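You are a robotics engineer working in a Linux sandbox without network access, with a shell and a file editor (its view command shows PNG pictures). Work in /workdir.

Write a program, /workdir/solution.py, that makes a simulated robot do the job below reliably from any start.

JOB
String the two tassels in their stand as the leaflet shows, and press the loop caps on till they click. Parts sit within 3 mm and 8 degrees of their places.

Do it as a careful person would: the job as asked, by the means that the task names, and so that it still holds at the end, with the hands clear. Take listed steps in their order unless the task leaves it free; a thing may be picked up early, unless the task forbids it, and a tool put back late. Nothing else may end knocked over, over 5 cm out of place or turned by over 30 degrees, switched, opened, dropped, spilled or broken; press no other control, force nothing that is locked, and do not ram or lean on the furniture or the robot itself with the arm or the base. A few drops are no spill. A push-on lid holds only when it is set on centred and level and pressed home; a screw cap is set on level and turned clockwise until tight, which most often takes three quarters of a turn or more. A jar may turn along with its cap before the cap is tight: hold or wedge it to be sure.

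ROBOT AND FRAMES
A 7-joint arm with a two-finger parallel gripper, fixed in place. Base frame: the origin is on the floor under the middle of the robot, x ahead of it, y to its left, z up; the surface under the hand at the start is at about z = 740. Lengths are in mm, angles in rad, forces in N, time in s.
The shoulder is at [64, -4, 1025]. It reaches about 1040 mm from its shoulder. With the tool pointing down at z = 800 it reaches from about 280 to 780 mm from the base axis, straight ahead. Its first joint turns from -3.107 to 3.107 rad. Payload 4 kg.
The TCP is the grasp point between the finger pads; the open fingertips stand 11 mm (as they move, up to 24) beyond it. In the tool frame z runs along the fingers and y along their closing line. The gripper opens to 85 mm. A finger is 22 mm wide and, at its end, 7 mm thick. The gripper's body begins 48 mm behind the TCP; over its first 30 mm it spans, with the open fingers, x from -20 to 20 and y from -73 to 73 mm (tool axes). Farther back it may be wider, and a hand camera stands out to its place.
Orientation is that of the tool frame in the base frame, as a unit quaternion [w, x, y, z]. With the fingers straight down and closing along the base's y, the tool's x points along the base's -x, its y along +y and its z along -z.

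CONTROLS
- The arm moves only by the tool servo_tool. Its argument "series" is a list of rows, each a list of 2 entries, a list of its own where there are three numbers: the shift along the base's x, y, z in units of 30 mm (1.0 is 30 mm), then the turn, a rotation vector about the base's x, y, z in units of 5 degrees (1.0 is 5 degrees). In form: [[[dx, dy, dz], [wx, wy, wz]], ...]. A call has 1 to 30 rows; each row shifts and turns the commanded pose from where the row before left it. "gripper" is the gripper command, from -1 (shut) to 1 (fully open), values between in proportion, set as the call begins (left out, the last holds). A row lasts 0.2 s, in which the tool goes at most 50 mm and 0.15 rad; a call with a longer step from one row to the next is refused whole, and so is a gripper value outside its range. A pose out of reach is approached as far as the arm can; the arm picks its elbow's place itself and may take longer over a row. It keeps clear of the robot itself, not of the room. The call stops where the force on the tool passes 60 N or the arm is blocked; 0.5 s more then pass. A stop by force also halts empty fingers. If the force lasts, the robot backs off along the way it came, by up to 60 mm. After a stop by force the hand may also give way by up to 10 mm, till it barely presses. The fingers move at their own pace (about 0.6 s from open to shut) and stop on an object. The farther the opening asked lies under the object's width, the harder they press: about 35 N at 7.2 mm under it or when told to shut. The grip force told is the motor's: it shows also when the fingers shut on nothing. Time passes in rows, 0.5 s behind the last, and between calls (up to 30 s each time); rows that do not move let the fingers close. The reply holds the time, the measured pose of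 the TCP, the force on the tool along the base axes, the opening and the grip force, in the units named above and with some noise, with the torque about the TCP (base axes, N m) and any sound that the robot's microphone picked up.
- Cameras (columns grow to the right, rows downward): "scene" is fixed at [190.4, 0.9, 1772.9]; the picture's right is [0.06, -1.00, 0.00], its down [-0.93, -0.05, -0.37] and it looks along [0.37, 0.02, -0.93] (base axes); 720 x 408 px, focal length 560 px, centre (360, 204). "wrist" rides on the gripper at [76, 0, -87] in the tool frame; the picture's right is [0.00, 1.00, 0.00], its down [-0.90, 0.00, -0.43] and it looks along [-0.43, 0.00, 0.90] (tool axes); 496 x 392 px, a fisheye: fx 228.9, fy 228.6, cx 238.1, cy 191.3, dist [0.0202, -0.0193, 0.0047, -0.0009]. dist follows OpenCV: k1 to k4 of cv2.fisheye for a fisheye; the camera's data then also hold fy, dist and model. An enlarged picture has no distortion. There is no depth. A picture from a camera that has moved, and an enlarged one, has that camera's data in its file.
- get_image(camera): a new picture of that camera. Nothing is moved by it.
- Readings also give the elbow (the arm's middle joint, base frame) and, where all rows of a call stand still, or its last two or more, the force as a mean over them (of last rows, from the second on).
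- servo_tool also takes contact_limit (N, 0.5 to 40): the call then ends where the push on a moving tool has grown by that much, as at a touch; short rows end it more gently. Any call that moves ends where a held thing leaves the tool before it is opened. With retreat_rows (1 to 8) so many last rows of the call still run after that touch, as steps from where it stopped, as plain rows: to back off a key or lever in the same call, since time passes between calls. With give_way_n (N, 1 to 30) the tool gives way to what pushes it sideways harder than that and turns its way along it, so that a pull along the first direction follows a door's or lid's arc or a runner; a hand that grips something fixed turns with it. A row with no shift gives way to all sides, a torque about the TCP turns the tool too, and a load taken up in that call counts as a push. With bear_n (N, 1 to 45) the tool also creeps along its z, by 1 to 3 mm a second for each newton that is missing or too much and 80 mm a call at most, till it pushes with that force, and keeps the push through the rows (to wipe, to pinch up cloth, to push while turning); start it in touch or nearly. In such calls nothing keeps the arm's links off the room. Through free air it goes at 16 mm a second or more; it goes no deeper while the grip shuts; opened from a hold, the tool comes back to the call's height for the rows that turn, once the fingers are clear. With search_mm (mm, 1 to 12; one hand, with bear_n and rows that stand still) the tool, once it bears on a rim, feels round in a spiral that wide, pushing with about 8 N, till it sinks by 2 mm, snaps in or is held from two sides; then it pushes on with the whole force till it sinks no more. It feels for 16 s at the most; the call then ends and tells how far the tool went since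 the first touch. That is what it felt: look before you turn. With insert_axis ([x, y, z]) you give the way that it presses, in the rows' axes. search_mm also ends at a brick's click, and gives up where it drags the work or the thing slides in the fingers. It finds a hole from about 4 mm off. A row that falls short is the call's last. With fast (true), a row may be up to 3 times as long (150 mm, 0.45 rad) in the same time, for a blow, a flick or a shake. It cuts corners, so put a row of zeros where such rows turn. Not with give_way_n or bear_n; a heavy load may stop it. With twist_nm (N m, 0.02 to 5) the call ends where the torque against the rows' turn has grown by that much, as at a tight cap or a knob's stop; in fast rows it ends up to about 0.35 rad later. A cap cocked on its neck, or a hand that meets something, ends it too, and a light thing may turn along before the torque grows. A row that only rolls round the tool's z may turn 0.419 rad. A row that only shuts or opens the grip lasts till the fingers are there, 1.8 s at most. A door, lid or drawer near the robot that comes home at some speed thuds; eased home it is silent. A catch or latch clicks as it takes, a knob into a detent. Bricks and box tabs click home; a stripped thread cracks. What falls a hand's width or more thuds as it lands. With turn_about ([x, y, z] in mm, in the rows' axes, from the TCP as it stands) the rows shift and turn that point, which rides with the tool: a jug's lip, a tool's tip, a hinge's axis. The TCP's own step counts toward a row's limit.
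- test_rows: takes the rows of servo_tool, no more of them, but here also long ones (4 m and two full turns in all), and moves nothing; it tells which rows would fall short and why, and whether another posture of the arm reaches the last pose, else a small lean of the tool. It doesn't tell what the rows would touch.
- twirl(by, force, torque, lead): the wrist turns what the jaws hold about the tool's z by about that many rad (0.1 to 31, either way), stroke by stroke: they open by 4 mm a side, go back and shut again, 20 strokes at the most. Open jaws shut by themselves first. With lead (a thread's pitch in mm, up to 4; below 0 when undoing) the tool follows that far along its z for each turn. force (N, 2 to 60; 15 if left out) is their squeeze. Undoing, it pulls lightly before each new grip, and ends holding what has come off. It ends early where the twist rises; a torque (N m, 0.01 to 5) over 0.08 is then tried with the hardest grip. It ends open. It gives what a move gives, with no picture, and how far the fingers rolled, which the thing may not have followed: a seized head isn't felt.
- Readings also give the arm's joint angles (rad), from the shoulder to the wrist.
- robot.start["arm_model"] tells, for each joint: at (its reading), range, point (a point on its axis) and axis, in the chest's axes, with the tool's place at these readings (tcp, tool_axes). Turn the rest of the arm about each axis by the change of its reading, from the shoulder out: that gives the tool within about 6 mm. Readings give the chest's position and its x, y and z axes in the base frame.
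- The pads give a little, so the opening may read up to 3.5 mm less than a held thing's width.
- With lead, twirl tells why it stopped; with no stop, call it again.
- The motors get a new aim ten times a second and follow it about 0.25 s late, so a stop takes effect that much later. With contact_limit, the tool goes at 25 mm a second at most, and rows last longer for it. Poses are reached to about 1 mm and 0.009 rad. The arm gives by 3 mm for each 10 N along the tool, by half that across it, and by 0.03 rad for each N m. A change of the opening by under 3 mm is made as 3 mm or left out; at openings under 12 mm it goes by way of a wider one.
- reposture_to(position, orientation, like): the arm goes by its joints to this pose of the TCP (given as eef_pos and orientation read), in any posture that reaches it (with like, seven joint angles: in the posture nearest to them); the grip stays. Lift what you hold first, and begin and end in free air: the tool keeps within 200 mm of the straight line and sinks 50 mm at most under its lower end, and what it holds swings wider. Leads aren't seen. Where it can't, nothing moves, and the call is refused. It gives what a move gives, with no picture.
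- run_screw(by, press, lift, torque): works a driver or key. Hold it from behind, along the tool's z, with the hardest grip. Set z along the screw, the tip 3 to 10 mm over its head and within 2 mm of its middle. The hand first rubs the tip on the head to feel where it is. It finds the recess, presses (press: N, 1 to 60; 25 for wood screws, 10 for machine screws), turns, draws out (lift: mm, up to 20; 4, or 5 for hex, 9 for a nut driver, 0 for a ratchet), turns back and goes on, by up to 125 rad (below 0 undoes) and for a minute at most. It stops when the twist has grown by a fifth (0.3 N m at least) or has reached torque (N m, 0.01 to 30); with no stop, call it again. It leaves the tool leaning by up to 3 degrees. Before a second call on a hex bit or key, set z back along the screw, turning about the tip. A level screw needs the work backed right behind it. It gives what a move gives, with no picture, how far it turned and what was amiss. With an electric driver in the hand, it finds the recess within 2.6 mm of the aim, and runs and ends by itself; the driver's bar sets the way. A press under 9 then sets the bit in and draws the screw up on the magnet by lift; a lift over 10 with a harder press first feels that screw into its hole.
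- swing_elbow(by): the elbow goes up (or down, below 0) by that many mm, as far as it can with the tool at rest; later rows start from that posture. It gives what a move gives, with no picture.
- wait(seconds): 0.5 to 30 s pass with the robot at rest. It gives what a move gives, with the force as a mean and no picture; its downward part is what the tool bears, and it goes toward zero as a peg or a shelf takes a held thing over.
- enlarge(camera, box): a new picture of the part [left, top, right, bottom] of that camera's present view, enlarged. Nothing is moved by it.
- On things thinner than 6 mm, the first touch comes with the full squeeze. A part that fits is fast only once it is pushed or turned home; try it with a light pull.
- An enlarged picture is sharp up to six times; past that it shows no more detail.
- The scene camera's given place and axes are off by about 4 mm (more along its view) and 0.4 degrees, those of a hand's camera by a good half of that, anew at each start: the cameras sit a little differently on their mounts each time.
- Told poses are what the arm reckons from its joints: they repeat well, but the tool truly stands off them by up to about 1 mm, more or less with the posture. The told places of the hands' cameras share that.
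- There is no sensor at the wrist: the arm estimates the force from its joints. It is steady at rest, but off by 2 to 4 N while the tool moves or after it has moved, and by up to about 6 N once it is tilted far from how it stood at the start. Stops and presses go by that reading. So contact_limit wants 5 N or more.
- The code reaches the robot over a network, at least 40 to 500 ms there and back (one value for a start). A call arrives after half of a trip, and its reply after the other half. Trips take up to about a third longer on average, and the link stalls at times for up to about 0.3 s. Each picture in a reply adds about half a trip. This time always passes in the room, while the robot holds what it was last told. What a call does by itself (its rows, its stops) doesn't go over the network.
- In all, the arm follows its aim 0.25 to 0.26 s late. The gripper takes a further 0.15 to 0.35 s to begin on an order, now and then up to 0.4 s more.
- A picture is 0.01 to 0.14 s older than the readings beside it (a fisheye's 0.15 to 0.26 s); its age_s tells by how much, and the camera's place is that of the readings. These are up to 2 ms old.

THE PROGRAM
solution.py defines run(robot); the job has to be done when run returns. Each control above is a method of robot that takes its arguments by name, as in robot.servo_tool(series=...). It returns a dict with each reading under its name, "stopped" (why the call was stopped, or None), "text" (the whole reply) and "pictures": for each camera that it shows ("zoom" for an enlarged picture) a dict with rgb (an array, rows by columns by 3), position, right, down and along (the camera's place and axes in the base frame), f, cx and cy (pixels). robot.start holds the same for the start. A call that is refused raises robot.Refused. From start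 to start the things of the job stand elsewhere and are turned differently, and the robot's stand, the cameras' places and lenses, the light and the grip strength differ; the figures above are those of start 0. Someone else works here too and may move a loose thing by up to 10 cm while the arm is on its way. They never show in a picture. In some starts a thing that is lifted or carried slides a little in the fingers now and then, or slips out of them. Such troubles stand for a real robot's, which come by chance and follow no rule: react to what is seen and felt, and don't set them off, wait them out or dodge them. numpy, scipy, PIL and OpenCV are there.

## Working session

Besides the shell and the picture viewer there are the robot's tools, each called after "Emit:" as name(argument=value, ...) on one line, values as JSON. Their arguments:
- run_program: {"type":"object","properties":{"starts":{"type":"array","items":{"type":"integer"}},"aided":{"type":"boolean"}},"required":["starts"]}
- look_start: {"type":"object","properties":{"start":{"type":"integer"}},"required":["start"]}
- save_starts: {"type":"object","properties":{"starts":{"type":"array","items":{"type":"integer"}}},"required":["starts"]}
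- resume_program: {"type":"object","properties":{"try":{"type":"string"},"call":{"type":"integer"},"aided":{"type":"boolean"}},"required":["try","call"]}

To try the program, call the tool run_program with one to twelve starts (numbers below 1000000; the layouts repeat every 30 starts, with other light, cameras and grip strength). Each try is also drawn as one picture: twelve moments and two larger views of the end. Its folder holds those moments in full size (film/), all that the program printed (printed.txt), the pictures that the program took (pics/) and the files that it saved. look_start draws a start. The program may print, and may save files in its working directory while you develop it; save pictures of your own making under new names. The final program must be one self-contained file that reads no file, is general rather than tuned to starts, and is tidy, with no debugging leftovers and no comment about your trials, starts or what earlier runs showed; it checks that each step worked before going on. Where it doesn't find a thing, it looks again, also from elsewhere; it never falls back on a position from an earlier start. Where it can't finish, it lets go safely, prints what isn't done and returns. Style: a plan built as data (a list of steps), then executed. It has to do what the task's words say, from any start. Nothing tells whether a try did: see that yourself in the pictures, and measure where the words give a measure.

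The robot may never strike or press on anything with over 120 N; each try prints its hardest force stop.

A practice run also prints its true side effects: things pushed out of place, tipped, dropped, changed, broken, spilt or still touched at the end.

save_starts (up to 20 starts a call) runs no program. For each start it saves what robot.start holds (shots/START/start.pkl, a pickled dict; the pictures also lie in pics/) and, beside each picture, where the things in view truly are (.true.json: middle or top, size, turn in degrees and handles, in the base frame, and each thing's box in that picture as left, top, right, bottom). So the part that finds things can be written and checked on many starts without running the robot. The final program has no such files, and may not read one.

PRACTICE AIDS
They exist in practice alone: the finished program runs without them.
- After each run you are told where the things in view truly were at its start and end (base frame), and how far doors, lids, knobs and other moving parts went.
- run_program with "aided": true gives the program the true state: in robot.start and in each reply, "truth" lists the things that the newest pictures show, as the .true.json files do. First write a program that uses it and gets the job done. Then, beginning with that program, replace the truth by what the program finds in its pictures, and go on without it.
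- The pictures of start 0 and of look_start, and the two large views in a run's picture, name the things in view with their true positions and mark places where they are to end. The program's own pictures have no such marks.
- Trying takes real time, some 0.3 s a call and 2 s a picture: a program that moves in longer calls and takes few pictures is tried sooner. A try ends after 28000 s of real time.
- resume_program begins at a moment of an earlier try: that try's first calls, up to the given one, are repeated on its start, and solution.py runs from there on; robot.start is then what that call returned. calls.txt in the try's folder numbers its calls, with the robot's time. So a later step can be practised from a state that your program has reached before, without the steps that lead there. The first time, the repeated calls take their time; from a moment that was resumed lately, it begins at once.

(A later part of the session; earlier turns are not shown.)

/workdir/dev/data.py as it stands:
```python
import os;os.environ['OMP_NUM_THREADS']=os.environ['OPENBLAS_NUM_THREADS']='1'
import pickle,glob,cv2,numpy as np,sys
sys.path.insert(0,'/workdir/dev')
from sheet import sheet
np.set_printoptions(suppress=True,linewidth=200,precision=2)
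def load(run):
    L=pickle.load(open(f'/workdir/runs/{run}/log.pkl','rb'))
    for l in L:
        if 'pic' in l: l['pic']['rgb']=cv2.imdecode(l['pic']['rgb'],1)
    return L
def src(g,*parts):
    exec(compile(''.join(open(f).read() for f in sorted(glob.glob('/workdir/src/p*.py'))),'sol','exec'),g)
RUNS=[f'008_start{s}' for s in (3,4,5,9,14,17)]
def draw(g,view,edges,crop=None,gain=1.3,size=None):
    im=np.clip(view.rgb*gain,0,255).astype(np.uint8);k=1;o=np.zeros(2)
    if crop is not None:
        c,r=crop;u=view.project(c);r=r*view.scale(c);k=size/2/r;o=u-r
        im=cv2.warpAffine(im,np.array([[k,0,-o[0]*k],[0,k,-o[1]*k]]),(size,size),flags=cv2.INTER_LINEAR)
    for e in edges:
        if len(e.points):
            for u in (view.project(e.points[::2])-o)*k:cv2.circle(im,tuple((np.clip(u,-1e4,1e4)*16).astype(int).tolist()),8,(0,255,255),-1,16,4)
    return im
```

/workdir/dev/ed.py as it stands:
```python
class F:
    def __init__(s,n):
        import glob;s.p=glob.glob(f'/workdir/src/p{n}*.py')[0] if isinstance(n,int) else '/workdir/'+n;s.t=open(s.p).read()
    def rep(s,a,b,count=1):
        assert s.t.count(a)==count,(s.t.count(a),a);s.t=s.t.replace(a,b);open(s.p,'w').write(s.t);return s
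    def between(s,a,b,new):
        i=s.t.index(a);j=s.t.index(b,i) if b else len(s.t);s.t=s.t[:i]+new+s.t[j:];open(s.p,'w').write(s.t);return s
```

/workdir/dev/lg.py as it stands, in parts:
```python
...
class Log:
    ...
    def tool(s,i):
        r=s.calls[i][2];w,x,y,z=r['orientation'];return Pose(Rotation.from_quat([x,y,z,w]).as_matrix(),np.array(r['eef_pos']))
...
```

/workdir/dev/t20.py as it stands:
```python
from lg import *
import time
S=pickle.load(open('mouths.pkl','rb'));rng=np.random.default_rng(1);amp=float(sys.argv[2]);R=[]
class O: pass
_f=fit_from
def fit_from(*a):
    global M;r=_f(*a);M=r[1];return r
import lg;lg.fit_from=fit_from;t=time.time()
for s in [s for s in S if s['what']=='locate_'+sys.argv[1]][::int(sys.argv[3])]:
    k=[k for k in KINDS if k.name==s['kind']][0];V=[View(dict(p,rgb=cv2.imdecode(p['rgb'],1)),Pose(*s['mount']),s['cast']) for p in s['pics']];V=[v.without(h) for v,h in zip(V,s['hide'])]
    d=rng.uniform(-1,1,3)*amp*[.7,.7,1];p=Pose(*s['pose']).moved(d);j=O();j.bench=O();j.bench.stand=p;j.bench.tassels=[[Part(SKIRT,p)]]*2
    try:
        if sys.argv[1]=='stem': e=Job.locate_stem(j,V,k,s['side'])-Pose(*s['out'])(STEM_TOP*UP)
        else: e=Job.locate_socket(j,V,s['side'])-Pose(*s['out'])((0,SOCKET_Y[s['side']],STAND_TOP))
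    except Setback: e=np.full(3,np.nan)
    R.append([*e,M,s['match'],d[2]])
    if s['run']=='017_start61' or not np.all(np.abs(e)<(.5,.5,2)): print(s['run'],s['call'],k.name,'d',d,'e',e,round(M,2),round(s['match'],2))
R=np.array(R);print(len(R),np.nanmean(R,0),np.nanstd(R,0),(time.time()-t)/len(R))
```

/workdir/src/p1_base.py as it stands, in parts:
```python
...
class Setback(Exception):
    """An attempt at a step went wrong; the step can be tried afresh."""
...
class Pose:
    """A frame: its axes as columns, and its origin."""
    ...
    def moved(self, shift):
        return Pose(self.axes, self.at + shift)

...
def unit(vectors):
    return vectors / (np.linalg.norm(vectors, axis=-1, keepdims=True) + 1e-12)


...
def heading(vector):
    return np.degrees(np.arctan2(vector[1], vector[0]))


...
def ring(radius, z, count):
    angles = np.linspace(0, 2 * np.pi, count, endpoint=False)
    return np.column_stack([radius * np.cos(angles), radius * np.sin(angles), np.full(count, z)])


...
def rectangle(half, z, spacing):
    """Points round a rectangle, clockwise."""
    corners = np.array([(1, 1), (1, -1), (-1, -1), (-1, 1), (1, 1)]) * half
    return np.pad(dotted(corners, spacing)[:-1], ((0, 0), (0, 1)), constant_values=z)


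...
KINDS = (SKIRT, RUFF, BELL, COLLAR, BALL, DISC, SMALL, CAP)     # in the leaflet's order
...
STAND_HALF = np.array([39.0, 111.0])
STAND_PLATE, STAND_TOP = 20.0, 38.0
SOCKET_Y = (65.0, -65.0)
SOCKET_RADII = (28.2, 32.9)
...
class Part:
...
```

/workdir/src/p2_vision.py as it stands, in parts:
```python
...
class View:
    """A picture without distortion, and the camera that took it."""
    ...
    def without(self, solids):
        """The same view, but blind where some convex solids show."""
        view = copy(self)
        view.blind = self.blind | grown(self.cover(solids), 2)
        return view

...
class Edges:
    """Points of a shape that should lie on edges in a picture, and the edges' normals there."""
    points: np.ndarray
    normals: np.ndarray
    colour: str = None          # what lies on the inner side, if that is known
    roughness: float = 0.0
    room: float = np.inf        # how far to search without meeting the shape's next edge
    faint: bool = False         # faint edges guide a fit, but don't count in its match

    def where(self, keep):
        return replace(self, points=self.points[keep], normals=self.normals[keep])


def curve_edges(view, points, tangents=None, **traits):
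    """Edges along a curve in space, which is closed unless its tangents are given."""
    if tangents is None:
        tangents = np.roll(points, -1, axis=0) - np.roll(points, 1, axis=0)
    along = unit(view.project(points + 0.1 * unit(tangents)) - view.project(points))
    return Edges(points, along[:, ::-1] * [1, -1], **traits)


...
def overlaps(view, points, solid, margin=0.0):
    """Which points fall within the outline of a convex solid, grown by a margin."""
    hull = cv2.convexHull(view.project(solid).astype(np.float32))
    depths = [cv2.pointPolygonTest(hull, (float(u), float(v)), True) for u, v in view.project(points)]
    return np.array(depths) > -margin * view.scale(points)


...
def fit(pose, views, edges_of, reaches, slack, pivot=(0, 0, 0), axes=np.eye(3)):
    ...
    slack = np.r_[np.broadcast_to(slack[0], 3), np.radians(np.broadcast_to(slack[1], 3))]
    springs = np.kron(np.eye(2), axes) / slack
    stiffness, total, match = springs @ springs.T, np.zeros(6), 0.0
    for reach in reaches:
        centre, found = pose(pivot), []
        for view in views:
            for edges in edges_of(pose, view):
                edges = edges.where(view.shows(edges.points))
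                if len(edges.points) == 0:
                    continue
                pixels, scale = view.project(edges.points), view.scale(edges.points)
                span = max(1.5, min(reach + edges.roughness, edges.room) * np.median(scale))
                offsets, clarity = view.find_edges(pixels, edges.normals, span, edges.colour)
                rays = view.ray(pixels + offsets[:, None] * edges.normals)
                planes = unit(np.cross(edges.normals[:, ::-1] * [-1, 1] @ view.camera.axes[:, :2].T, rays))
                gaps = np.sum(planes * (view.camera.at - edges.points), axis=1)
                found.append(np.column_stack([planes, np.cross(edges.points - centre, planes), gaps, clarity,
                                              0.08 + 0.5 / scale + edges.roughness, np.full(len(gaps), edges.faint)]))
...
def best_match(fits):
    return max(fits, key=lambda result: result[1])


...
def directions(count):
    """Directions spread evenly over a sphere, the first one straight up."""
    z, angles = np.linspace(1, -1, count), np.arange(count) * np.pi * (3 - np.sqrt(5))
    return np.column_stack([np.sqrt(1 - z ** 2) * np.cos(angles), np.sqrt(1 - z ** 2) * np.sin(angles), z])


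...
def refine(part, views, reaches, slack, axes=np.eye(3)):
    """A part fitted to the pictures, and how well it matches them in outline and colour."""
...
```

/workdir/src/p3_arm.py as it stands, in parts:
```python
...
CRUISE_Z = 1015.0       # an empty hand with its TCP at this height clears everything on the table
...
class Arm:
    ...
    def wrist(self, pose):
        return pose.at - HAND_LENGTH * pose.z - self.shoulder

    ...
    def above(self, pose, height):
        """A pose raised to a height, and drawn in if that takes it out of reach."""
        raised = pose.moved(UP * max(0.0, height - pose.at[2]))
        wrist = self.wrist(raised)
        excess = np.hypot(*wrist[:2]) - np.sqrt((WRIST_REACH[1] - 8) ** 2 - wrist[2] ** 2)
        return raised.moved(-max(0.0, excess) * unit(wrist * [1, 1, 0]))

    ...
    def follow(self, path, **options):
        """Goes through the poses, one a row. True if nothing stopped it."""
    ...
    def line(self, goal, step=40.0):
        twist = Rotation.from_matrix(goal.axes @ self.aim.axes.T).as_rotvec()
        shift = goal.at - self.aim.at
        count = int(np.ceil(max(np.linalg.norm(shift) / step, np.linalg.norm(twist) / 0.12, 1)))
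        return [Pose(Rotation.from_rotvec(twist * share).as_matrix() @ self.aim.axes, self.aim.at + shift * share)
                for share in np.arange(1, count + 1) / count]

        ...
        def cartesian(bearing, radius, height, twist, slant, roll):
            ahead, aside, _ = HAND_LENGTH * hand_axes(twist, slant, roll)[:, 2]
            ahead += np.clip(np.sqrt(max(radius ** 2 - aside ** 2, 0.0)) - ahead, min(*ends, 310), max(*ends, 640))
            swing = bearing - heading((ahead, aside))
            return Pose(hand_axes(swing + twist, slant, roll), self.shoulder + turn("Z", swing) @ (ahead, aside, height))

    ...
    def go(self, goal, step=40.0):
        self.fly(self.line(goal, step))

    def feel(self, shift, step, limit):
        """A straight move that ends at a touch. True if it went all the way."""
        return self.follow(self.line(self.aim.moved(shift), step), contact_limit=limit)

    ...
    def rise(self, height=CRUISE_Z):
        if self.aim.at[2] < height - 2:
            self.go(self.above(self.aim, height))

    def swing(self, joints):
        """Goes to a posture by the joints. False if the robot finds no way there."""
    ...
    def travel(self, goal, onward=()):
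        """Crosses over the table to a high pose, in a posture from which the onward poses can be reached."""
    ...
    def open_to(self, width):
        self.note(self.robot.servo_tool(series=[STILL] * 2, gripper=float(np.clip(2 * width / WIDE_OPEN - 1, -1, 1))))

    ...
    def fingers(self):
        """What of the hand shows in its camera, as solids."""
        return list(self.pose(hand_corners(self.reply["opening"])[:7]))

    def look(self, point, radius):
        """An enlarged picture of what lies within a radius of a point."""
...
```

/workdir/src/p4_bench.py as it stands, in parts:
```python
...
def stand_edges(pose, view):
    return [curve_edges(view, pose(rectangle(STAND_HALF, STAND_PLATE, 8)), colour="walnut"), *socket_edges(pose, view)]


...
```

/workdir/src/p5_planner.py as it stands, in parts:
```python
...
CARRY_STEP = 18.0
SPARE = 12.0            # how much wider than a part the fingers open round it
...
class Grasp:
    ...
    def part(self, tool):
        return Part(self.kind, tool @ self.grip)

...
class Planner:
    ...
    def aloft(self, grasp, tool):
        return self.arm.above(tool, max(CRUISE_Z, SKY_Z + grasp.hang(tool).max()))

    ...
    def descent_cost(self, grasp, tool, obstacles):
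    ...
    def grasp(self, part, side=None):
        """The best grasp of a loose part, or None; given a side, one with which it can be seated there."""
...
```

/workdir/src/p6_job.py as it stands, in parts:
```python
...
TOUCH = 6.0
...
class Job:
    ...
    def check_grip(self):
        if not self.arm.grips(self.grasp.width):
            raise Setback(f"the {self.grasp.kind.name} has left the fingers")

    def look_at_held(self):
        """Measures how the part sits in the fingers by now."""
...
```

```bash
cd /workdir/dev && python - <<'E'
from ed import F
F(1).rep("SOCKET_RADII = (28.2, 32.9)\n","SOCKET_RINGS = ((32.9, STAND_TOP), (28.2, STAND_TOP), (26.2, 35.6), (26.2, STAND_PLATE))    # (radius, z), inward\n")
F(4).between("def socket_edges","class Bench",'''def stand_edges(pose, view):
    """The outline of the stand's plate, and of each socket its rim, its chamfer and what shows of its floor."""
    edges = [curve_edges(view, pose(rectangle(STAND_HALF, STAND_PLATE, 5)), colour="walnut")]
    for y in SOCKET_Y:
        outer, inner, chamfer, floor = (pose(ring(radius, z, 48) + (0, y, 0)) for radius, z in SOCKET_RINGS)
        edges[0] = edges[0].where(~overlaps(view, edges[0].points, outer))
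        edges += [curve_edges(view, circle) for circle in (outer, inner, chamfer)]
        edges.append(curve_edges(view, floor).where(overlaps(view, floor, chamfer)))
    return edges


''').rep("ring(SOCKET_RADII[1], STAND_TOP, 36)","ring(*SOCKET_RINGS[0], 36)")
F(6).between('''        stand, match = fit_from([np.zeros(3), *4''','''        if match < 0.5''','''        stand, match = fit_from([np.zeros(3), *5 * directions(12)], self.bench.stand, views, stand_edges,
                                (4, 2.5, 1.5, 1, 0.7), (3.0, 0.01))
''').between('''        views = [arm.look(mouth, radius)]''','''        self.look_at_held()''','''        views = [self.look_past_held(mouth, radius)]
        arm.go(second, CARRY_STEP)
        views.append(self.look_past_held(mouth, radius))
''').rep('''    def locate_socket(self''','''    def look_past_held(self, point, radius):
        arm = self.arm
        return arm.look(point, radius).without(arm.fingers() + self.grasp.part(arm.pose).solids)

    def locate_socket(self''')
E
(timeout 250 python t20.py socket 0 1; timeout 250 python t20.py socket 6 1) > /tmp/a.txt & timeout 450 python t20.py stem 4 1; wait; cat /tmp/a.txt
```

```text
017_start61 256 ruff d [ 0.34  1.   -1.44] e [-0.02 -0.05 -2.84] 0.92 0.9
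017_start61 304 ruff d [ 2.03 -0.52 -2.81] e [-0.08 -0.01 -3.91] 0.95 0.87
017_start61 350 bell mould d [-2.74  0.78 -2.15] e [ 0.02 -0.09 -1.28] 0.95 0.87
017_start61 402 bell mould d [ 2.55 -1.71 -1.47] e [-0.03 -0.08 -2.9 ] 0.91 0.89
017_start61 664 collar d [2.71 0.11 3.38] e [-0.03 -0.08 -2.2 ] 0.94 0.88
017_start61 756 collar d [ 1.58 -2.13 -2.27] e [ 0.03 -0.   -0.32] 1.0 0.99
318 [ 0.01  0.   -0.2   0.97  0.95  0.03] [0.02 0.04 0.38 0.07 0.11 2.35] 0.26042449324385925
017_start61 79 tassel skirt d [0. 0. 0.] e [ 3.85 -0.35  1.34] 0.8 0.53
017_start61 98 tassel skirt d [0. 0. 0.] e [4.25 0.31 1.19] 0.85 0.53
017_start61 144 tassel skirt d [ 0.  0. -0.] e [ 0.42  0.59 -1.04] 0.91 0.71
017_start61 199 tassel skirt d [-0. -0. -0.] e [ 0.29  0.34 -0.68] 0.9 0.67
50 [ 0.19  0.07 -0.05  0.92  0.67  0.  ] [0.8  0.14 0.34 0.04 0.1  0.  ] 0.4956493806838989
017_start61 79 tassel skirt d [3.96 2.31 3.49] e [ 3.86 -0.34  1.33] 0.79 0.53
017_start61 98 tassel skirt d [2.18 0.81 5.01] e [4.23 0.29 1.21] 0.85 0.53
017_start61 144 tassel skirt d [ 1.59  0.   -5.07] e [ 0.44  0.61 -1.07] 0.9 0.71
017_start61 199 tassel skirt d [-0.1  -2.41 -4.41] e [ 0.33  0.36 -0.74] 0.9 0.67
50 [ 0.18  0.07 -0.04  0.92  0.67  0.58] [0.8  0.14 0.35 0.04 0.1  3.01] 0.49853036403656004
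```

```bash
cd /workdir/dev && python - <<'E'
from ed import F
F(4).rep("< SOCKET_RADII[1] + margin","< SOCKET_RINGS[0][0] + margin")
F(6).between('''        seen, match = refine(part, [view], (3, 2, 1, 0.7)''','''        tool = tool.moved(shift)''','''        seen, match = best_match(refine(part, [view], (reach, 3, 2, 1, 0.7), (4.0, 0.1)) for reach in (3, 7))
        shift = seen.middle - part.middle
        shift[2] -= np.clip(shift[2], 0.0, 2.0)     # blur makes a part look a little nearer than it is
        if match < 0.55 or np.linalg.norm(shift) > 8:
            raise Setback(f"the {kind.name} is no longer where it was")
''').rep('''        arm.open_to(grasp.width + SPARE)
        arm.travel(high, [hover, tool])''','''        self.planner.failures.append(tool)
        arm.open_to(grasp.width + SPARE)
        arm.travel(high, [hover, tool])''').rep('''        arm.go(hover.moved(shift), 10)
        self.check_grip()
''','''        arm.go(hover.moved(shift), 10)
        self.check_grip()
        self.planner.failures.pop()
''').rep("< (3, 3, 4)) else None","< (4, 4, 6)) else None")
F(6).rep('''            arm.go(planner.aloft(self.grasp, arm.aim), CARRY_STEP)''','''            arm.rise(planner.aloft(self.grasp, arm.aim).at[2], CARRY_STEP)''').rep('''            arm.go(self.planner.aloft(self.grasp, arm.aim), 15)''','''            arm.rise(self.planner.aloft(self.grasp, arm.aim).at[2], CARRY_STEP)''').rep("        arm.go(high, 30)\n","        arm.rise(high.at[2], 30)\n")
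F(5).rep('''        self.arm, self.bench = arm, bench
''','''        self.arm, self.bench = arm, bench
        self.failures = []      # the tool's poses in grasps that did not come off
''').rep('''            cost += self.descent_cost(grasp, grasp.tool(variant.pose), obstacles)
''','''            tool = grasp.tool(variant.pose)
            cost += self.descent_cost(grasp, tool, obstacles) + sum(tool.resembles(old) for old in self.failures)
''').rep("least, chosen = cost, (grasp, grasp.tool(variant.pose))","least, chosen = cost, (grasp, tool)")
F(1).rep('''    @property
    def z(self):''','''    def resembles(self, other):
        return np.linalg.norm(self.at - other.at) < 25 and np.trace(self.axes.T @ other.axes) > 2.7

    @property
    def z(self):''')
F(3).between("    def rise(self","    def swing(",'''    def rise(self, height=CRUISE_Z, step=40.0):
        """Lifts the tool, and edges outward where the robot's own body is in the way."""
        for _ in range(4):
            if self.aim.at[2] > height - 2 or self.follow(self.line(self.above(self.aim, height), step)):
                return
            if self.reply["stopped"]:
                break
            self.feel(15 * unit(self.wrist(self.aim) * [1, 1, 0]), 5, TOUCH)
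        raise Setback(f"the hand could not rise ({self.reply['stopped'] or 'out of reach'})")

''').rep('''            raise Setback(f"a move was cut short ({self.reply['stopped']})")

    def go(''','''            raise Setback(f"a move was cut short ({self.reply['stopped'] or 'out of reach'})")

    def go(''').rep("WIDE_OPEN = 85.0\n","WIDE_OPEN = 85.0\nTOUCH = 6.0\n").rep('''        ends = [np.hypot(*self.wrist(pose)[:2]) for pose in (self.aim, goal)]

''','''        farthest = max(np.hypot(*self.wrist(pose)[:2]) for pose in (self.aim, goal))

''').rep('''            return [heading(offset), np.hypot(*offset[:2]), offset[2], twist, slant, roll]''','''            nearest = min(np.hypot(*self.wrist(pose)[:2]), 330)
            return [heading(offset), np.hypot(*offset[:2]), offset[2], twist, slant, roll, nearest]''').rep("def cartesian(bearing, radius, height, twist, slant, roll):","def cartesian(bearing, radius, height, twist, slant, roll, nearest):").rep("min(*ends, 310), max(*ends, 640))","nearest, max(farthest, 640))")
F(6).rep("TOUCH = 6.0\n","")
E
cat > t17.py <<'E'
from lg import *
S=pickle.load(open('picks.pkl','rb'));R={};rng=np.random.default_rng(0)
for s in S:
    k=[k for k in KINDS if k.name==s['kind']][0];v=View(dict(s['pic'],rgb=cv2.imdecode(s['pic']['rgb'],1)),Pose(*s['mount']),s['cast']);p=Part(k,Pose(*s['pose']))
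    f=lambda part:best_match(refine(part, [v], (reach, 3, 2, 1, 0.7), (4.0, 0.1)) for reach in (3, 7))
    q,m=f(p);d=rng.uniform(-4,4,3);r,n=f(Part(k,p.pose.moved(d)));e=r.middle-q.middle;o=q.pose.at-s['out'][1]
    if (m>.55 and (n<.55 or np.any(np.abs(e)>(.6,.6,1.2)) or np.any(np.abs(o[:2])>1))) or (m>.55)!=(s['match']>.55): print(s['run'],s['call'],k.name,'d',d,'e',e,'vs old',o,round(m,2),round(n,2),round(s['match'],2))
E
timeout 500 python t17.py
```

```text
014_start0 158 ruff d [0.85 1.84 0.35] e [0.67 1.22 1.28] vs old [ 0.   -0.   -0.74] 0.9 0.58 0.89
014_start0 209 ruff d [ 3.48  2.53 -3.98] e [ 4.13  2.35 -4.61] vs old [-0.05  0.01  0.46] 0.92 0.21 0.92
014_start0 368 collar d [-1.6  -0.62 -3.77] e [-1.73 -0.08 -7.04] vs old [ 0.66 -0.34  0.46] 1.0 0.58 0.99
014_start0 422 collar d [-3.01  1.36  1.18] e [-3.48  2.87  1.24] vs old [ 0.05 -0.04  0.48] 1.0 0.19 1.0
014_start13 203 ruff d [ 2.37 -2.15 -3.58] e [ 2.64 -1.48 -7.19] vs old [ 0.   -0.01  2.54] 1.0 0.48 1.0
014_start13 287 ruff d [ 0.64 -1.61  1.38] e [ 0.   -0.75  0.06] vs old [ 0.01 -0.03  0.03] 0.91 0.88 0.91
014_start13 435 collar d [-0.48  3.64 -0.  ] e [-0.92  4.51 -1.88] vs old [-0.01 -0.01  1.72] 1.0 0.22 1.0
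014_start13 971 loop cap d [ 2.42  3.39 -1.87] e [-3.81 11.51 10.64] vs old [-0.17  0.55  0.58] 0.91 0.5 0.88
014_start19 162 ruff d [-3.77  1.75 -3.87] e [-5.09  1.43 -2.46] vs old [ 0.72  0.68 -0.68] 0.99 0.22 0.92
014_start19 382 collar d [ 0.5  -1.93 -2.07] e [ 0.21 -0.92 -7.9 ] vs old [-0.   -0.01  0.98] 0.92 0.57 0.92
014_start19 431 collar d [ 3.1  -2.19 -3.  ] e [ 1.65 -1.4  -5.56] vs old [0.   0.   0.44] 1.0 0.46 1.0
014_start2 159 ruff d [-3.52 -0.95 -0.56] e [-3.27 -1.37 -2.33] vs old [0.04 0.02 1.64] 1.0 0.36 1.0
014_start2 241 ruff d [-1.53 -1.84  2.9 ] e [-1.7  -1.31  2.52] vs old [ 0.15 -0.11  2.06] 1.0 0.56 1.0
014_start2 390 collar d [3.04 2.5  1.34] e [2.74 1.81 2.29] vs old [-0.   -0.    0.78] 1.0 0.29 1.0
014_start2 444 collar d [3.67 3.41 1.99] e [ 3.62  2.92 -0.51] vs old [ 0.   -0.    1.43] 0.99 0.24 0.99
014_start2 997 loop cap d [0.62 0.82 3.7 ] e [ 1.03  2.98 -2.94] vs old [-0.09 -0.22  0.69] 0.87 0.68 0.64
014_start3 208 ruff d [ 2.99 -0.22  3.3 ] e [ 1.07 -0.03  0.89] vs old [-0.   -0.    0.42] 1.0 0.89 1.0
014_start3 258 ruff d [ 2.13  3.32 -2.98] e [ 2.13  3.43 -2.86] vs old [ 0.01 -0.01  1.61] 1.0 0.29 1.0
014_start3 406 collar d [ 1.39 -1.46  1.69] e [ 0.11 -0.94  0.14] vs old [-0.02 -0.    1.2 ] 1.0 0.95 1.0
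014_start30 220 ruff d [-3.1  -0.74 -4.  ] e [-1.66 -0.42 -1.82] vs old [-0.05 -0.03  0.2 ] 0.97 0.77 0.93
014_start30 413 collar d [3.79 0.03 2.03] e [1.92 0.14 0.61] vs old [-0.1  -0.01  1.35] 0.95 0.96 0.99
014_start30 466 collar d [ 3.31 -0.19  2.91] e [ 1.4  -0.23  1.76] vs old [ 0.05 -0.11  0.94] 0.98 0.93 0.97
014_start31 167 ruff d [-2.98  1.81 -1.76] e [-2.97  1.68 -0.38] vs old [0.03 0.05 1.42] 0.89 0.27 0.82
014_start31 214 ruff d [-2.48  2.9   0.52] e [-2.33  4.89 -0.02] vs old [-0.18 -0.52  0.52] 1.0 0.23 0.97
014_start31 385 collar d [ 1.4  -1.1  -1.36] e [ 0.15 -0.08  1.65] vs old [ 0.75 -0.28 -0.47] 1.0 1.0 0.96
014_start31 433 collar d [ 3.55 -2.41  0.1 ] e [ 2.38 -1.36 -0.57] vs old [ 0.02 -0.04  1.44] 1.0 0.36 1.0
014_start32 159 ruff d [ 0.64 -2.47  3.8 ] e [ 1.04 -3.19  2.58] vs old [-0.01  0.07  2.49] 1.0 0.4 1.0
014_start32 209 ruff d [-3.14 -0.38 -0.84] e [-2.97 -0.21 -2.82] vs old [ 0.02 -0.    1.66] 1.0 0.42 1.0
014_start32 413 collar d [-2.45  3.56 -2.7 ] e [-2.39  3.72 -3.4 ] vs old [ 0.   -0.01  1.29] 0.99 0.23 0.99
014_start32 776 loop cap d [-3.24 -3.96 -1.42] e [-13.13   4.36  12.95] vs old [-1.    0.44  1.16] 0.91 0.4 0.88
014_start32 870 loop cap d [ 3.93 -1.88  2.65] e [ 0.06 -0.02 -0.03] vs old [-2.79  0.81  1.59] 0.83 0.84 0.73
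014_start33 161 ruff d [3.87 2.7  2.23] e [4.25 3.33 1.66] vs old [-0.01 -0.    0.81] 1.0 0.22 1.0
014_start33 244 ruff d [ 0.23 -2.19  2.22] e [ 0.8  -1.13 -2.15] vs old [-0.49  0.02  2.69] 1.0 0.78 0.97
014_start33 451 collar d [1.55 0.68 1.86] e [ 1.02  0.18 -0.06] vs old [-0.01 -0.    1.67] 1.0 0.94 1.0
014_start4 163 ruff d [ 0.85 -2.47 -3.06] e [ 0.87 -1.3  -1.32] vs old [0.03 0.06 0.1 ] 0.95 0.91 0.94
014_start4 217 ruff d [ 0.05  2.52 -2.26] e [-0.32  2.77 -4.69] vs old [-0.   -0.    0.45] 1.0 0.53 1.0
014_start4 379 collar d [-0.81 -1.65 -1.78] e [-0.3  -0.5  -2.95] vs old [-0.    0.01  1.25] 1.0 0.98 1.0
014_start4 429 collar d [-1.11  0.62  0.22] e [-0.7   0.65 -0.51] vs old [-0.01 -0.    0.89] 1.0 0.97 1.0
014_start5 156 ruff d [ 1.22 -2.01  3.47] e [ 1.18 -2.03  1.36] vs old [ 0.03 -0.03  1.7 ] 1.0 0.58 1.0
014_start5 189 ruff d [-0.48  2.19  0.01] e [-0.38  1.14 -0.52] vs old [ 0.01 -0.01  0.62] 1.0 0.85 1.0
014_start5 240 ruff d [-2.53 -1.63  0.6 ] e [-2.78 -1.77  0.38] vs old [ 0.01 -0.01  1.87] 1.0 0.42 1.0
014_start5 451 collar d [-2.78 -2.41 -0.54] e [-2.64 -2.77  1.48] vs old [ 0.01 -0.    0.11] 1.0 0.25 1.0
014_start5 500 collar d [ 0.1  -2.44  2.24] e [-0.19 -2.81 -0.92] vs old [ 0.  -0.   0.9] 1.0 0.4 1.0
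014_start9 166 ruff d [-1.   -0.21 -2.27] e [-0.96 -0.68 -1.12] vs old [ 0.   -0.    0.63] 1.0 0.91 1.0
014_start9 217 ruff d [-1.15 -2.22 -1.75] e [-0.22 -1.25 -0.82] vs old [ 0.   -0.    0.67] 1.0 0.88 1.0
014_start9 366 collar d [-3.32  0.66  1.89] e [-2.06  0.71 -0.59] vs old [-0.73  0.02  1.43] 0.99 0.43 0.99
014_start9 425 collar d [ 2.36  0.71 -2.96] e [ 3.29  0.86 -4.48] vs old [-0.07 -0.01  1.4 ] 1.0 0.29 1.0
014_start9 589 disc bead d [ 2.04 -0.12  1.67] e [ 0.01 -0.   -0.01] vs old [-1.03  0.02  1.25] 1.0 1.0 1.0
014_start9 801 loop cap d [-3.08  1.35 -3.95] e [  2.53  -1.88 -10.65] vs old [-0.79  0.3   0.88] 0.86 0.53 0.85
017_start40 169 ruff d [ 2.   -2.69  1.51] e [ 1.28 -2.62  0.57] vs old [-0.01 -0.01  2.38] 1.0 0.48 1.0
017_start40 221 ruff d [-1.15  3.32  2.01] e [-1.6   2.57 -0.34] vs old [ 0.   -0.    2.57] 1.0 0.43 1.0
017_start41 164 ruff d [ 2.05 -3.06 -2.02] e [ 1.01 -3.58 -1.57] vs old [-0.    0.   -0.01] 1.0 0.32 1.0
017_start41 215 ruff d [ 2.45 -0.39  3.01] e [ 1.14 -0.46 -1.46] vs old [ 0.01 -0.04  2.49] 1.0 0.84 1.0
017_start41 413 collar d [ 2.81  3.11 -3.4 ] e [ 2.08  1.61 -5.9 ] vs old [ 0.   -0.01  1.2 ] 1.0 0.39 1.0
017_start41 463 collar d [-3.92 -1.66 -0.79] e [-5.09 -1.71 -0.34] vs old [0.   0.01 1.3 ] 1.0 0.3 1.0
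017_start42 163 ruff d [-2.77 -2.19 -0.37] e [-2.32 -1.39  1.82] vs old [-0.02 -0.   -0.68] 1.0 0.48 1.0
017_start42 219 ruff d [ 2.81  1.2  -1.81] e [ 1.52  0.04 -1.58] vs old [-0.02 -0.32 -0.83] 1.0 0.79 1.0
017_start42 437 collar d [-2.41  3.44 -2.4 ] e [-1.4   3.92 -1.32] vs old [-0.   -0.    0.36] 1.0 0.25 1.0
017_start42 480 collar d [0.49 0.78 2.87] e [-0.02  0.63  0.36] vs old [-0.03  0.02 -0.38] 1.0 0.95 1.0
017_start43 224 ruff d [-3.72  3.9   2.54] e [-3.8   3.78  0.71] vs old [ 0.08 -0.06  2.39] 1.0 0.2 1.0
017_start43 382 collar d [ 2.77 -2.91  1.98] e [ 2.55 -3.12  1.05] vs old [0.02 0.01 1.12] 1.0 0.23 1.0
017_start43 802 loop cap d [-3.89 -3.11 -2.71] e [-4.72 -1.15 -4.09] vs old [-0.07 -0.01  0.08] 0.89 0.35 0.89
017_start43 903 loop cap d [-1.17 -3.9   3.44] e [  3.69 -10.62  -9.93] vs old [-0.08  0.22  0.25] 0.94 0.66 0.94
017_start45 167 ruff d [-1.61  3.81 -1.08] e [-2.24  3.92 -1.26] vs old [ 0.06 -0.09  0.62] 0.9 0.26 0.89
017_start45 219 ruff d [-3.33  1.26  1.73] e [-4.39  0.17  1.97] vs old [-0.02  0.11  0.83] 1.0 0.31 0.97
017_start45 372 collar d [ 0.97 -2.45  1.5 ] e [ 0.78 -0.66  0.26] vs old [ 0.02 -0.04  0.69] 0.94 0.75 0.94
017_start45 428 collar d [ 2.07 -3.4  -0.96] e [-0.01 -1.94 -3.77] vs old [ 0.06 -0.04  0.59] 1.0 0.45 1.0
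017_start46 158 ruff d [ 0.51 -2.47  2.13] e [ 0.48 -1.06 -0.45] vs old [ 0.01 -0.01  0.96] 1.0 0.86 1.0
017_start46 242 ruff d [-0.35 -3.63  2.48] e [-0.08 -2.95  2.44] vs old [-0.02 -0.    1.33] 1.0 0.45 1.0
017_start46 390 collar d [ 2.14 -1.39  2.85] e [ 1.7  -1.04  3.96] vs old [0.   0.   0.64] 1.0 0.55 1.0
017_start46 442 collar d [-4.    1.06 -1.59] e [-3.44  1.02  0.92] vs old [-0.01 -0.01  0.85] 1.0 0.35 1.0
017_start47 167 ruff d [-1.07  2.74  0.04] e [-0.51  1.69 -4.05] vs old [ 0.06 -0.    2.41] 1.0 0.71 1.0
017_start47 252 ruff d [ 0.22  2.83 -2.56] e [ 0.61  2.35 -5.65] vs old [ 0.02 -0.01  2.28] 1.0 0.62 1.0
017_start47 405 collar d [-1.31  2.11  2.11] e [-0.57  0.98  1.68] vs old [ 0.   -0.    0.85] 1.0 0.88 1.0
017_start47 436 collar d [ 0.41 -2.61 -0.91] e [ 0.29 -1.34 -5.33] vs old [ 0.01 -0.01  1.2 ] 1.0 0.69 1.0
017_start47 483 collar d [-1.67  3.74  1.16] e [-1.63  2.81  1.3 ] vs old [ 0.   -0.    0.59] 1.0 0.27 1.0
017_start47 537 collar d [ 3.27 -1.63 -0.57] e [ 3.47 -2.05  0.51] vs old [ 0.04 -0.01  0.4 ] 1.0 0.23 1.0
017_start47 889 loop cap d [-0.48  1.25 -3.89] e [ 0.08 -0.03 -0.07] vs old [ 2.1  -0.85 -1.84] 0.81 0.82 0.79
017_start48 217 ruff d [ 1.01 -3.38  2.16] e [ 0.46 -3.84  3.99] vs old [ 0.07  0.07 -0.47] 0.93 0.32 0.91
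017_start48 273 ruff d [-3.01  1.45 -0.78] e [-3.78  0.87 -0.73] vs old [ 0.   -0.   -0.16] 1.0 0.3 1.0
017_start48 428 collar d [1.94 0.25 2.56] e [ 1.   -0.05  0.54] vs old [ 0.01 -0.01  0.77] 0.95 1.0 0.94
017_start48 478 collar d [ 0.52 -3.02  1.14] e [ 0.05 -2.76 -0.03] vs old [ 0.  -0.   0.1] 1.0 0.32 1.0
017_start49 172 ruff d [-3.38 -0.93 -2.68] e [-3.67 -0.85 -2.81] vs old [0.   0.02 2.02] 1.0 0.32 1.0
017_start49 217 ruff d [-0.96 -3.9   2.62] e [-1.67 -3.    6.62] vs old [-0.01  0.01  0.48] 1.0 0.4 1.0
017_start49 385 collar d [-3.6  -1.87 -3.47] e [-4.14 -2.17 -3.48] vs old [0.   0.   0.72] 1.0 0.2 1.0
017_start49 439 collar d [-3.67  0.42 -2.53] e [-4.07  1.15 -1.48] vs old [0.  0.  0.6] 1.0 0.22 1.0
017_start60 233 ruff d [-0.36 -3.12 -1.63] e [-0.47 -2.66 -1.25] vs old [-0.01 -0.    0.11] 0.92 0.4 0.92
017_start60 398 collar d [-1.88  3.54 -3.11] e [-1.89  2.83 -0.77] vs old [ 0.13  0.23 -1.18] 1.0 0.31 0.97
017_start60 449 collar d [ 2.15 -3.84 -2.11] e [ 0.84 -4.9  -2.59] vs old [ 0.32  0.2  -0.03] 1.0 0.18 0.97
017_start61 240 ruff d [ 0.53 -3.23 -2.87] e [ 0.69 -3.78 -1.52] vs old [ 0.06  0.03 -1.92] 0.88 0.24 0.82
017_start61 287 ruff d [ 2.41 -2.05 -3.51] e [ 1.35 -0.53 -2.68] vs old [ 0.42  0.01 -1.14] 0.97 0.82 0.94
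017_start61 432 collar d [ 1.95 -2.39 -3.32] e [ 2.35 -2.51 -0.46] vs old [-0.01 -0.01 -2.28] 1.0 0.28 1.0
017_start61 465 collar d [-2.63 -0.04 -1.14] e [-3.39 -0.26  1.66] vs old [ 0.21  0.07 -2.65] 0.98 0.19 0.86
017_start61 495 collar d [ 2.66 -0.25  0.44] e [ 1.02 -0.43  1.33] vs old [ 0.84  0.54 -2.31] 1.0 0.91 0.89
017_start61 558 collar d [ 1.49  2.17 -0.81] e [0.27 0.97 2.03] vs old [ 0.74  0.41 -3.43] 1.0 0.92 0.89
017_start61 587 collar d [-3.05  2.54 -1.24] e [-3.88  2.28  1.56] vs old [ 0.03  0.08 -1.72] 0.92 0.14 0.83
017_start61 616 collar d [1.53 3.91 1.61] e [1.36 3.78 4.06] vs old [ 0.07  0.05 -1.54] 0.93 0.24 0.85
017_start61 647 collar d [ 3.25 -3.89  0.83] e [ 2.85 -4.6   2.46] vs old [ 0.01  0.06 -1.67] 0.94 0.15 0.85
017_start61 703 collar d [-3.22  2.98  3.68] e [-3.36  3.03  6.61] vs old [ 0.09 -0.15 -1.22] 0.96 0.33 0.93
017_start61 738 collar d [-3.73 -2.93  2.66] e [-4.6  -2.6   3.17] vs old [-0.01  0.   -1.27] 1.0 0.19 1.0
017_start61 789 ball mould d [1.5  3.85 2.05] e [-0.   -0.    0.04] vs old [ 0.99  3.31 -0.11] 1.0 1.0 0.07
017_start61 814 ball mould d [ 0.75  0.31 -3.92] e [ 0.   -0.   -0.02] vs old [ 1.58  3.2  -0.1 ] 1.0 1.0 0.07
017_start61 839 ball mould d [ 2.27 -0.93 -3.15] e [ 0.    0.   -0.05] vs old [ 1.08  3.37 -0.16] 1.0 1.0 0.08
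017_start61 864 ball mould d [ 0.37 -1.04  0.85] e [-0.    0.    0.04] vs old [ 2.07  3.64 -0.07] 1.0 1.0 0.07
017_start61 889 ball mould d [-3.87 -2.68  0.32] e [-5.12 -5.97  8.03] vs old [ 1.45  3.65 -0.39] 1.0 0.04 0.06
017_start61 914 ball mould d [ 0.88 -3.34  1.09] e [-0.3  -6.19 10.62] vs old [ 1.35  3.44 -0.47] 1.0 0.05 0.07
017_start61 939 ball mould d [ 2.73 -1.71  0.17] e [-0.   -0.    0.01] vs old [ 1.4   3.21 -0.15] 1.0 1.0 0.08
017_start61 964 ball mould d [ 3.25  1.62 -2.35] e [ 0.   -0.   -0.02] vs old [ 1.79  3.08 -0.21] 1.0 1.0 0.08
017_start61 990 ball mould d [ 3.73 -1.26  2.59] e [-0.   -0.    0.03] vs old [ 1.5   3.14 -0.52] 1.0 0.99 0.08
017_start61 1015 ball mould d [-0.38  2.32  3.37] e [-0.   -0.    0.06] vs old [ 1.64  3.59 -0.25] 0.99 0.99 0.07
017_start62 165 ruff d [ 1.17  1.99 -3.6 ] e [ 0.76  1.66 -6.26] vs old [0.02 0.02 1.21] 1.0 0.7 1.0
017_start62 364 collar d [ 0.36 -2.22  1.62] e [-0.03 -1.03  1.24] vs old [ 0.01 -0.    0.56] 1.0 0.89 1.0
017_start62 415 collar d [ 2.54 -2.03  2.88] e [ 2.17 -0.52 -1.1 ] vs old [-0.03 -0.02  0.58] 0.99 0.39 1.0
```

```bash
cd /workdir/dev && cat t7.py | head -30; ls smp | wc -l; python mk.py; ls smp | wc -l; (timeout 280 python t7.py 0 | tail -12 > /tmp/o0.txt) & (timeout 280 python t7.py 2 | tail -12 > /tmp/o2.txt); wait; cat /tmp/o0.txt /tmp/o2.txt
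```

```text
from lg import *
import time,collections
rng=np.random.default_rng(int(sys.argv[2]) if len(sys.argv)>2 else 0);R=collections.defaultdict(list);amp=float(sys.argv[1])
for n,s in enumerate(samples('look_at_held',CAP if len(sys.argv)>3 else None)):
    if s['id'] in('012_start6:803','012_start6:815','012_start6:827','012_start6:840','012_start10:137') or s['truth'] is None:continue
    if amp and n%3 and len(sys.argv)<4: continue
    k,t,tool=s['k'],s['truth'],s['tool'];e=Part(k,s['pose'].moved(-tool.axes[:,1]*tool.local(s['pose'](k.waist*UP))[1]))
    d=rng.uniform(0.2,1)*amp*(18 if k is SKIRT else 9)*unit(UP+0.5*rng.normal()*tool.axes[:,0]);sw=amp*rng.normal()*10
    e=e.turned(tool.axes@turn('Y',sw)@tool.axes.T@e.pose.axes);e=Part(k,e.pose.moved(d))
    t0=time.time();p,m=find_held(e,s['views'][0],tool,s['opening']);E=err(p,t)
    R[k.name].append((m,abs(p.tilt-min(t['tilt'],180-t['tilt'])),np.hypot(*E[:2]),abs(E[2]),time.time()-t0))
    if R[k.name][-1][2]>2.2+amp or R[k.name][-1][1]>7+6*amp or abs(E[2])>7: print(s['id'],k.name,np.array(R[k.name][-1]),round(np.linalg.norm(d)),round(sw))
for k,r in R.items(): r=np.array(r);print(k,len(r),'minmatch',r[:,0].min().round(2),'med',np.median(r,0),'max',r.max(0)[1:])
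2957
3791
017_start61:350 bell mould [0.94 1.   2.23 2.15 0.04] 0 0
017_start61:402 bell mould [0.97 0.01 2.86 2.86 0.04] 0 0
017_start61:664 collar [0.98 0.36 3.34 0.35 0.05] 0 0
017_start61:756 collar [1.   0.61 3.4  0.83 0.05] 0 0
tassel skirt 110 minmatch 0.85 med [0.91 0.47 1.06 0.49 0.02] max [1.13 3.27 4.4  0.74]
ruff 106 minmatch 0.98 med [1.   0.5  0.57 0.32 0.05] max [6.21 3.53 1.59 1.35]
bell mould 104 minmatch 0.89 med [0.96 0.33 0.57 0.39 0.04] max [2.89 2.86 2.86 1.07]
collar 104 minmatch 0.54 med [0.97 0.47 0.67 0.35 0.05] max [4.59 3.4  2.17 1.57]
ball mould 100 minmatch 0.68 med [0.86 0.45 0.57 0.62 1.15] max [8.02 1.66 4.62 1.28]
disc bead 103 minmatch 0.69 med [0.91 0.43 0.48 0.4  0.05] max [13.62  2.31  2.24  1.38]
small bead 99 minmatch 0.85 med [0.94 0.36 0.63 0.32 0.04] max [7.81 1.47 1.78 1.24]
loop cap 96 minmatch 0.72 med [0.89 0.52 0.6  0.4  0.04] max [17.1   2.36  2.11  1.14]
```

```bash
cd /workdir/dev && sed -i 's/n%3 and/n%6 and/; s/ or s\[.truth.\] is None:continue/ or s["truth"] is None or "start61" in s["id"]:continue/' t7.py; (timeout 400 python t7.py 1 | tail -22 > /tmp/o1.txt) & sleep 5; python - <<'E'
from ed import F
F(2).rep("                if len(edges.points) == 0:\n","                if len(edges.points) == 0 or edges.faint and reach > 2.5:\n").rep("# faint edges guide a fit, but don't count in its match","# faint edges guide a fit once it is near, but don't count in its match")
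F(6).rep("(reach, 3, 2, 1, 0.7), (4.0, 0.1)) for reach in (3, 7))","(reach, 3, 3, 2, 1, 0.7), (4.0, 0.1)) for reach in (3, 7))")
F('dev/t17.py').rep("(reach, 3, 2,","(reach, 3, 3, 2,").rep("or (m>.55)!=(s['match']>.55)","or m<.55")
E
timeout 300 python t17.py; timeout 300 python t7.py 1 | tail -22; wait; echo OLD; cat /tmp/o1.txt
```

```text
014_start0 209 ruff d [ 3.48  2.53 -3.98] e [-0.   -0.   -0.61] vs old [-0.   -1.22  1.73] 1.0 1.0 0.92
014_start13 253 ruff d [-0.76 -2.41 -3.27] e [-1.   -2.24 -4.22] vs old [0.03 0.16 1.29] 0.0 0.0 0.0
014_start13 287 ruff d [ 0.64 -1.61  1.38] e [ 0.01 -0.    0.16] vs old [-1.15 -0.31  2.1 ] 1.0 1.0 0.91
014_start2 204 ruff d [-0.09  3.81  2.21] e [0.23 3.19 2.42] vs old [ 4.02  0.22 -0.03] 0.0 0.0 0.02
014_start2 997 loop cap d [0.62 0.82 3.7 ] e [ 0.94  2.78 -1.81] vs old [-0.09 -0.22  0.7 ] 0.88 0.67 0.64
014_start30 169 ruff d [-1.1  -0.66  0.33] e [0.   0.   0.04] vs old [1.09 0.25 1.93] 1.0 1.0 0.9
014_start30 220 ruff d [-3.1  -0.74 -4.  ] e [-0.   -0.   -0.55] vs old [-0.32 -1.04  2.  ] 1.0 1.0 0.93
014_start30 327 bell mould d [1.63 2.57 3.85] e [1.44 2.02 4.31] vs old [ 0.11 -0.01 -0.46] 0.0 0.0 0.0
014_start30 828 loop cap d [1.69 0.55 2.61] e [ 0.   -0.02  0.02] vs old [ 0.23 -1.    1.07] 0.89 0.89 0.84
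014_start31 167 ruff d [-2.98  1.81 -1.76] e [ 0.   -0.   -0.23] vs old [ 1.09 -0.8   0.9 ] 1.0 1.0 0.82
014_start32 776 loop cap d [-3.24 -3.96 -1.42] e [ 0.01 -0.   -0.01] vs old [-1.    0.45  1.17] 0.91 0.9 0.88
014_start32 870 loop cap d [ 3.93 -1.88  2.65] e [ 0.04 -0.01 -0.02] vs old [-2.78  0.81  1.59] 0.83 0.85 0.73
014_start33 210 ruff d [ 3.11  1.05 -1.15] e [8.13 6.58 1.19] vs old [0.02 0.03 0.21] 0.0 0.0 0.0
014_start4 163 ruff d [ 0.85 -2.47 -3.06] e [ 0.01 -0.02 -0.5 ] vs old [ 1.08 -0.27  1.66] 1.0 1.0 0.94
014_start5 318 bell mould d [ 2.1   0.91 -1.41] e [ 2.01  1.12 -6.49] vs old [-0.05 -0.01  3.13] 0.0 0.0 0.0
014_start9 589 disc bead d [ 2.04 -0.12  1.67] e [ 0.03 -0.   -0.03] vs old [-1.04  0.02  1.26] 1.0 1.0 1.0
014_start9 801 loop cap d [-3.08  1.35 -3.95] e [-1.76  0.55 -1.76] vs old [-0.79  0.3   0.89] 0.86 0.61 0.85
014_start9 926 loop cap d [-3.05 -0.58  0.99] e [-1.03 -0.24 -2.2 ] vs old [-1.66 -2.11  3.16] 0.0 0.0 0.05
017_start41 325 bell mould d [-1.47 -0.99 -0.05] e [-1.41 -0.98  0.14] vs old [-0.21 -0.01 -0.09] 0.0 0.0 0.0
017_start43 802 loop cap d [-3.89 -3.11 -2.71] e [-2.51 -0.51 -1.03] vs old [-0.08 -0.01  0.09] 0.89 0.52 0.89
017_start45 167 ruff d [-1.61  3.81 -1.08] e [ 0.    0.   -0.08] vs old [ 1.17  0.2  -0.16] 1.0 1.0 0.89
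017_start46 208 ruff d [-0.16  0.39 -1.65] e [-0.34  0.53 -3.51] vs old [ 0.23 -0.05  1.95] 0.0 0.0 0.08
017_start47 218 ruff d [-3.32 -0.41 -1.67] e [-3.11 -0.27 -2.98] vs old [0.8  0.56 3.16] 0.0 0.0 0.12
017_start47 889 loop cap d [-0.48  1.25 -3.89] e [ 0.06 -0.02 -0.05] vs old [ 2.1  -0.85 -1.84] 0.82 0.82 0.79
017_start48 217 ruff d [ 1.01 -3.38  2.16] e [ 0.01 -0.    0.35] vs old [1.07 0.24 1.54] 1.0 1.0 0.91
017_start48 428 collar d [1.94 0.25 2.56] e [0.   0.   0.33] vs old [ 1.   -0.06  1.  ] 1.0 1.0 0.94
017_start60 233 ruff d [-0.36 -3.12 -1.63] e [-0.01 -0.   -0.23] vs old [1.11 0.17 1.27] 1.0 1.0 0.92
017_start60 830 small bead d [ 2.87 -0.25 -1.31] e [-0. -0. -0.] vs old [1.   0.3  1.69] 1.0 1.0 1.0
017_start61 240 ruff d [ 0.53 -3.23 -2.87] e [-0.01  0.   -0.41] vs old [ 0.37  1.13 -2.91] 1.0 1.0 0.82
017_start61 524 collar d [-0.9   2.04  1.51] e [-0.91  1.92 -0.4 ] vs old [0.01 0.01 2.09] 0.0 0.0 0.0
017_start61 587 collar d [-3.05  2.54 -1.24] e [-0.01  0.   -0.15] vs old [ 1.11  0.15 -2.17] 1.0 1.0 0.83
017_start61 616 collar d [1.53 3.91 1.61] e [-0.   -0.    0.23] vs old [ 1.04  0.32 -2.01] 1.0 1.0 0.85
017_start61 647 collar d [ 3.25 -3.89  0.83] e [-0.    0.    0.11] vs old [ 1.08  0.44 -2.15] 1.0 1.0 0.85
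017_start61 789 ball mould d [1.5  3.85 2.05] e [ 0.   -0.    0.01] vs old [ 0.99  3.31 -0.1 ] 1.0 1.0 0.07
017_start61 814 ball mould d [ 0.75  0.31 -3.92] e [ 0.   -0.   -0.06] vs old [ 1.58  3.2  -0.09] 1.0 1.0 0.07
017_start61 839 ball mould d [ 2.27 -0.93 -3.15] e [ 0.    0.   -0.03] vs old [ 1.08  3.37 -0.18] 1.0 1.0 0.08
017_start61 864 ball mould d [ 0.37 -1.04  0.85] e [ 0.   -0.   -0.01] vs old [ 2.07  3.64 -0.05] 1.0 1.0 0.07
017_start61 889 ball mould d [-3.87 -2.68  0.32] e [0. 0. 0.] vs old [ 1.45  3.64 -0.37] 1.0 1.0 0.06
017_start61 914 ball mould d [ 0.88 -3.34  1.09] e [-0.   -0.    0.03] vs old [ 1.35  3.44 -0.48] 1.0 1.0 0.07
017_start61 939 ball mould d [ 2.73 -1.71  0.17] e [ 0.   -0.    0.02] vs old [ 1.39  3.21 -0.15] 1.0 1.0 0.08
017_start61 964 ball mould d [ 3.25  1.62 -2.35] e [ 0.    0.   -0.02] vs old [ 1.79  3.07 -0.23] 1.0 1.0 0.08
017_start61 990 ball mould d [ 3.73 -1.26  2.59] e [-0.    0.    0.04] vs old [ 1.5   3.14 -0.52] 0.99 1.0 0.08
017_start61 1015 ball mould d [-0.38  2.32  3.37] e [ 0.   -0.    0.05] vs old [ 1.64  3.59 -0.26] 0.99 0.99 0.07
011_start1:177 ruff [ 1.   13.43  0.75  3.44  1.25] 8 20
012_start12:530 collar [ 1.   13.66  0.73  4.84  0.05] 5 18
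012_start13:598 disc bead [ 0.78 13.96  0.65  2.85  1.16] 7 -11
012_start14:460 collar [ 0.95 13.21  0.93  6.62  0.05] 7 17
012_start7:452 collar [ 0.99 15.12  0.68  2.99  1.25] 6 12
014_start19:605 disc bead [ 0.92 13.1   0.45  0.86  0.04] 3 -10
014_start2:701 disc bead [ 0.95 22.22  0.29  1.91  0.04] 6 -19
014_start32:272 bell mould [ 0.91 13.46  1.01  1.2   1.  ] 2 23
014_start33:72 tassel skirt [ 0.78  5.28  7.88 10.11  0.62] 11 7
014_start4:661 disc bead [ 0.98 15.72  0.56  0.67  1.25] 9 -31
014_start5:718 disc bead [ 0.9  22.73  0.63  3.11  1.2 ] 5 26
016_start37:144 tassel skirt [0.92 2.32 3.7  5.02 0.68] 13 6
016_start39:949 loop cap [0.91 1.24 3.77 3.23 0.05] 7 7
017_start62:685 small bead [ 0.92 14.4   0.6   0.7   1.11] 7 9
tassel skirt 18 minmatch 0.78 med [0.92 0.65 1.54 2.77 0.64] max [ 5.28  7.88 10.11  0.74]
collar 18 minmatch 0.72 med [0.99 6.99 0.69 3.32 0.05] max [15.12  1.74  6.62  1.38]
bell mould 16 minmatch 0.91 med [0.95 0.44 0.48 0.82 1.  ] max [13.46  1.21  1.95  1.08]
disc bead 15 minmatch 0.78 med [0.91 7.76 0.65 1.57 1.18] max [22.73  1.09  5.29  1.25]
ruff 18 minmatch 0.91 med [0.99 1.96 0.77 2.21 1.23] max [13.43  2.08  3.44  1.29]
ball mould 17 minmatch 0.78 med [0.87 4.59 0.78 1.16 1.14] max [10.11  1.64  4.13  1.19]
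loop cap 17 minmatch 0.79 med [0.9  0.72 0.85 0.96 1.05] max [1.57 3.77 3.23 1.14]
small bead 17 minmatch 0.89 med [0.95 0.42 0.71 0.83 1.1 ] max [14.4   2.8   2.76  1.17]
OLD
012_start14:460 collar [ 0.98 13.5   0.2   2.09  1.36] 7 17
012_start16:639 disc bead [ 0.85 25.31  1.25  5.93  1.25] 9 6
014_start33:72 tassel skirt [ 0.78  5.28  7.88 10.11  0.67] 11 7
014_start4:661 disc bead [ 0.97 18.09  0.59  0.85  1.25] 9 -31
014_start5:718 disc bead [ 0.9  22.73  0.63  3.11  1.24] 5 26
016_start37:144 tassel skirt [0.92 2.32 3.7  5.02 0.65] 13 6
016_start39:949 loop cap [0.9  1.38 3.86 3.34 0.05] 7 7
017_start62:685 small bead [ 0.92 14.3   0.58  0.79  1.17] 7 9
tassel skirt 18 minmatch 0.78 med [0.92 0.65 1.54 2.77 0.66] max [ 5.28  7.88 10.11  0.7 ]
collar 18 minmatch 0.72 med [0.99 7.51 0.77 3.27 1.37] max [13.5   1.36  6.25  1.46]
bell mould 16 minmatch 0.93 med [0.97 1.5  0.42 0.68 1.04] max [6.8  1.11 1.95 1.14]
disc bead 15 minmatch 0.78 med [0.91 1.03 0.63 1.42 1.25] max [25.31  1.25  5.93  1.33]
ruff 18 minmatch 0.91 med [1.   0.49 0.63 1.86 1.31] max [8.22 2.2  3.18 1.42]
ball mould 17 minmatch 0.76 med [0.87 4.53 0.79 1.37 1.19] max [10.61  1.61  3.5   1.22]
loop cap 17 minmatch 0.76 med [0.91 0.58 0.87 0.93 1.07] max [1.61 3.86 3.34 1.17]
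small bead 17 minmatch 0.9 med [0.95 0.61 0.7  0.9  1.16] max [14.3   1.41  2.76  1.25]
```

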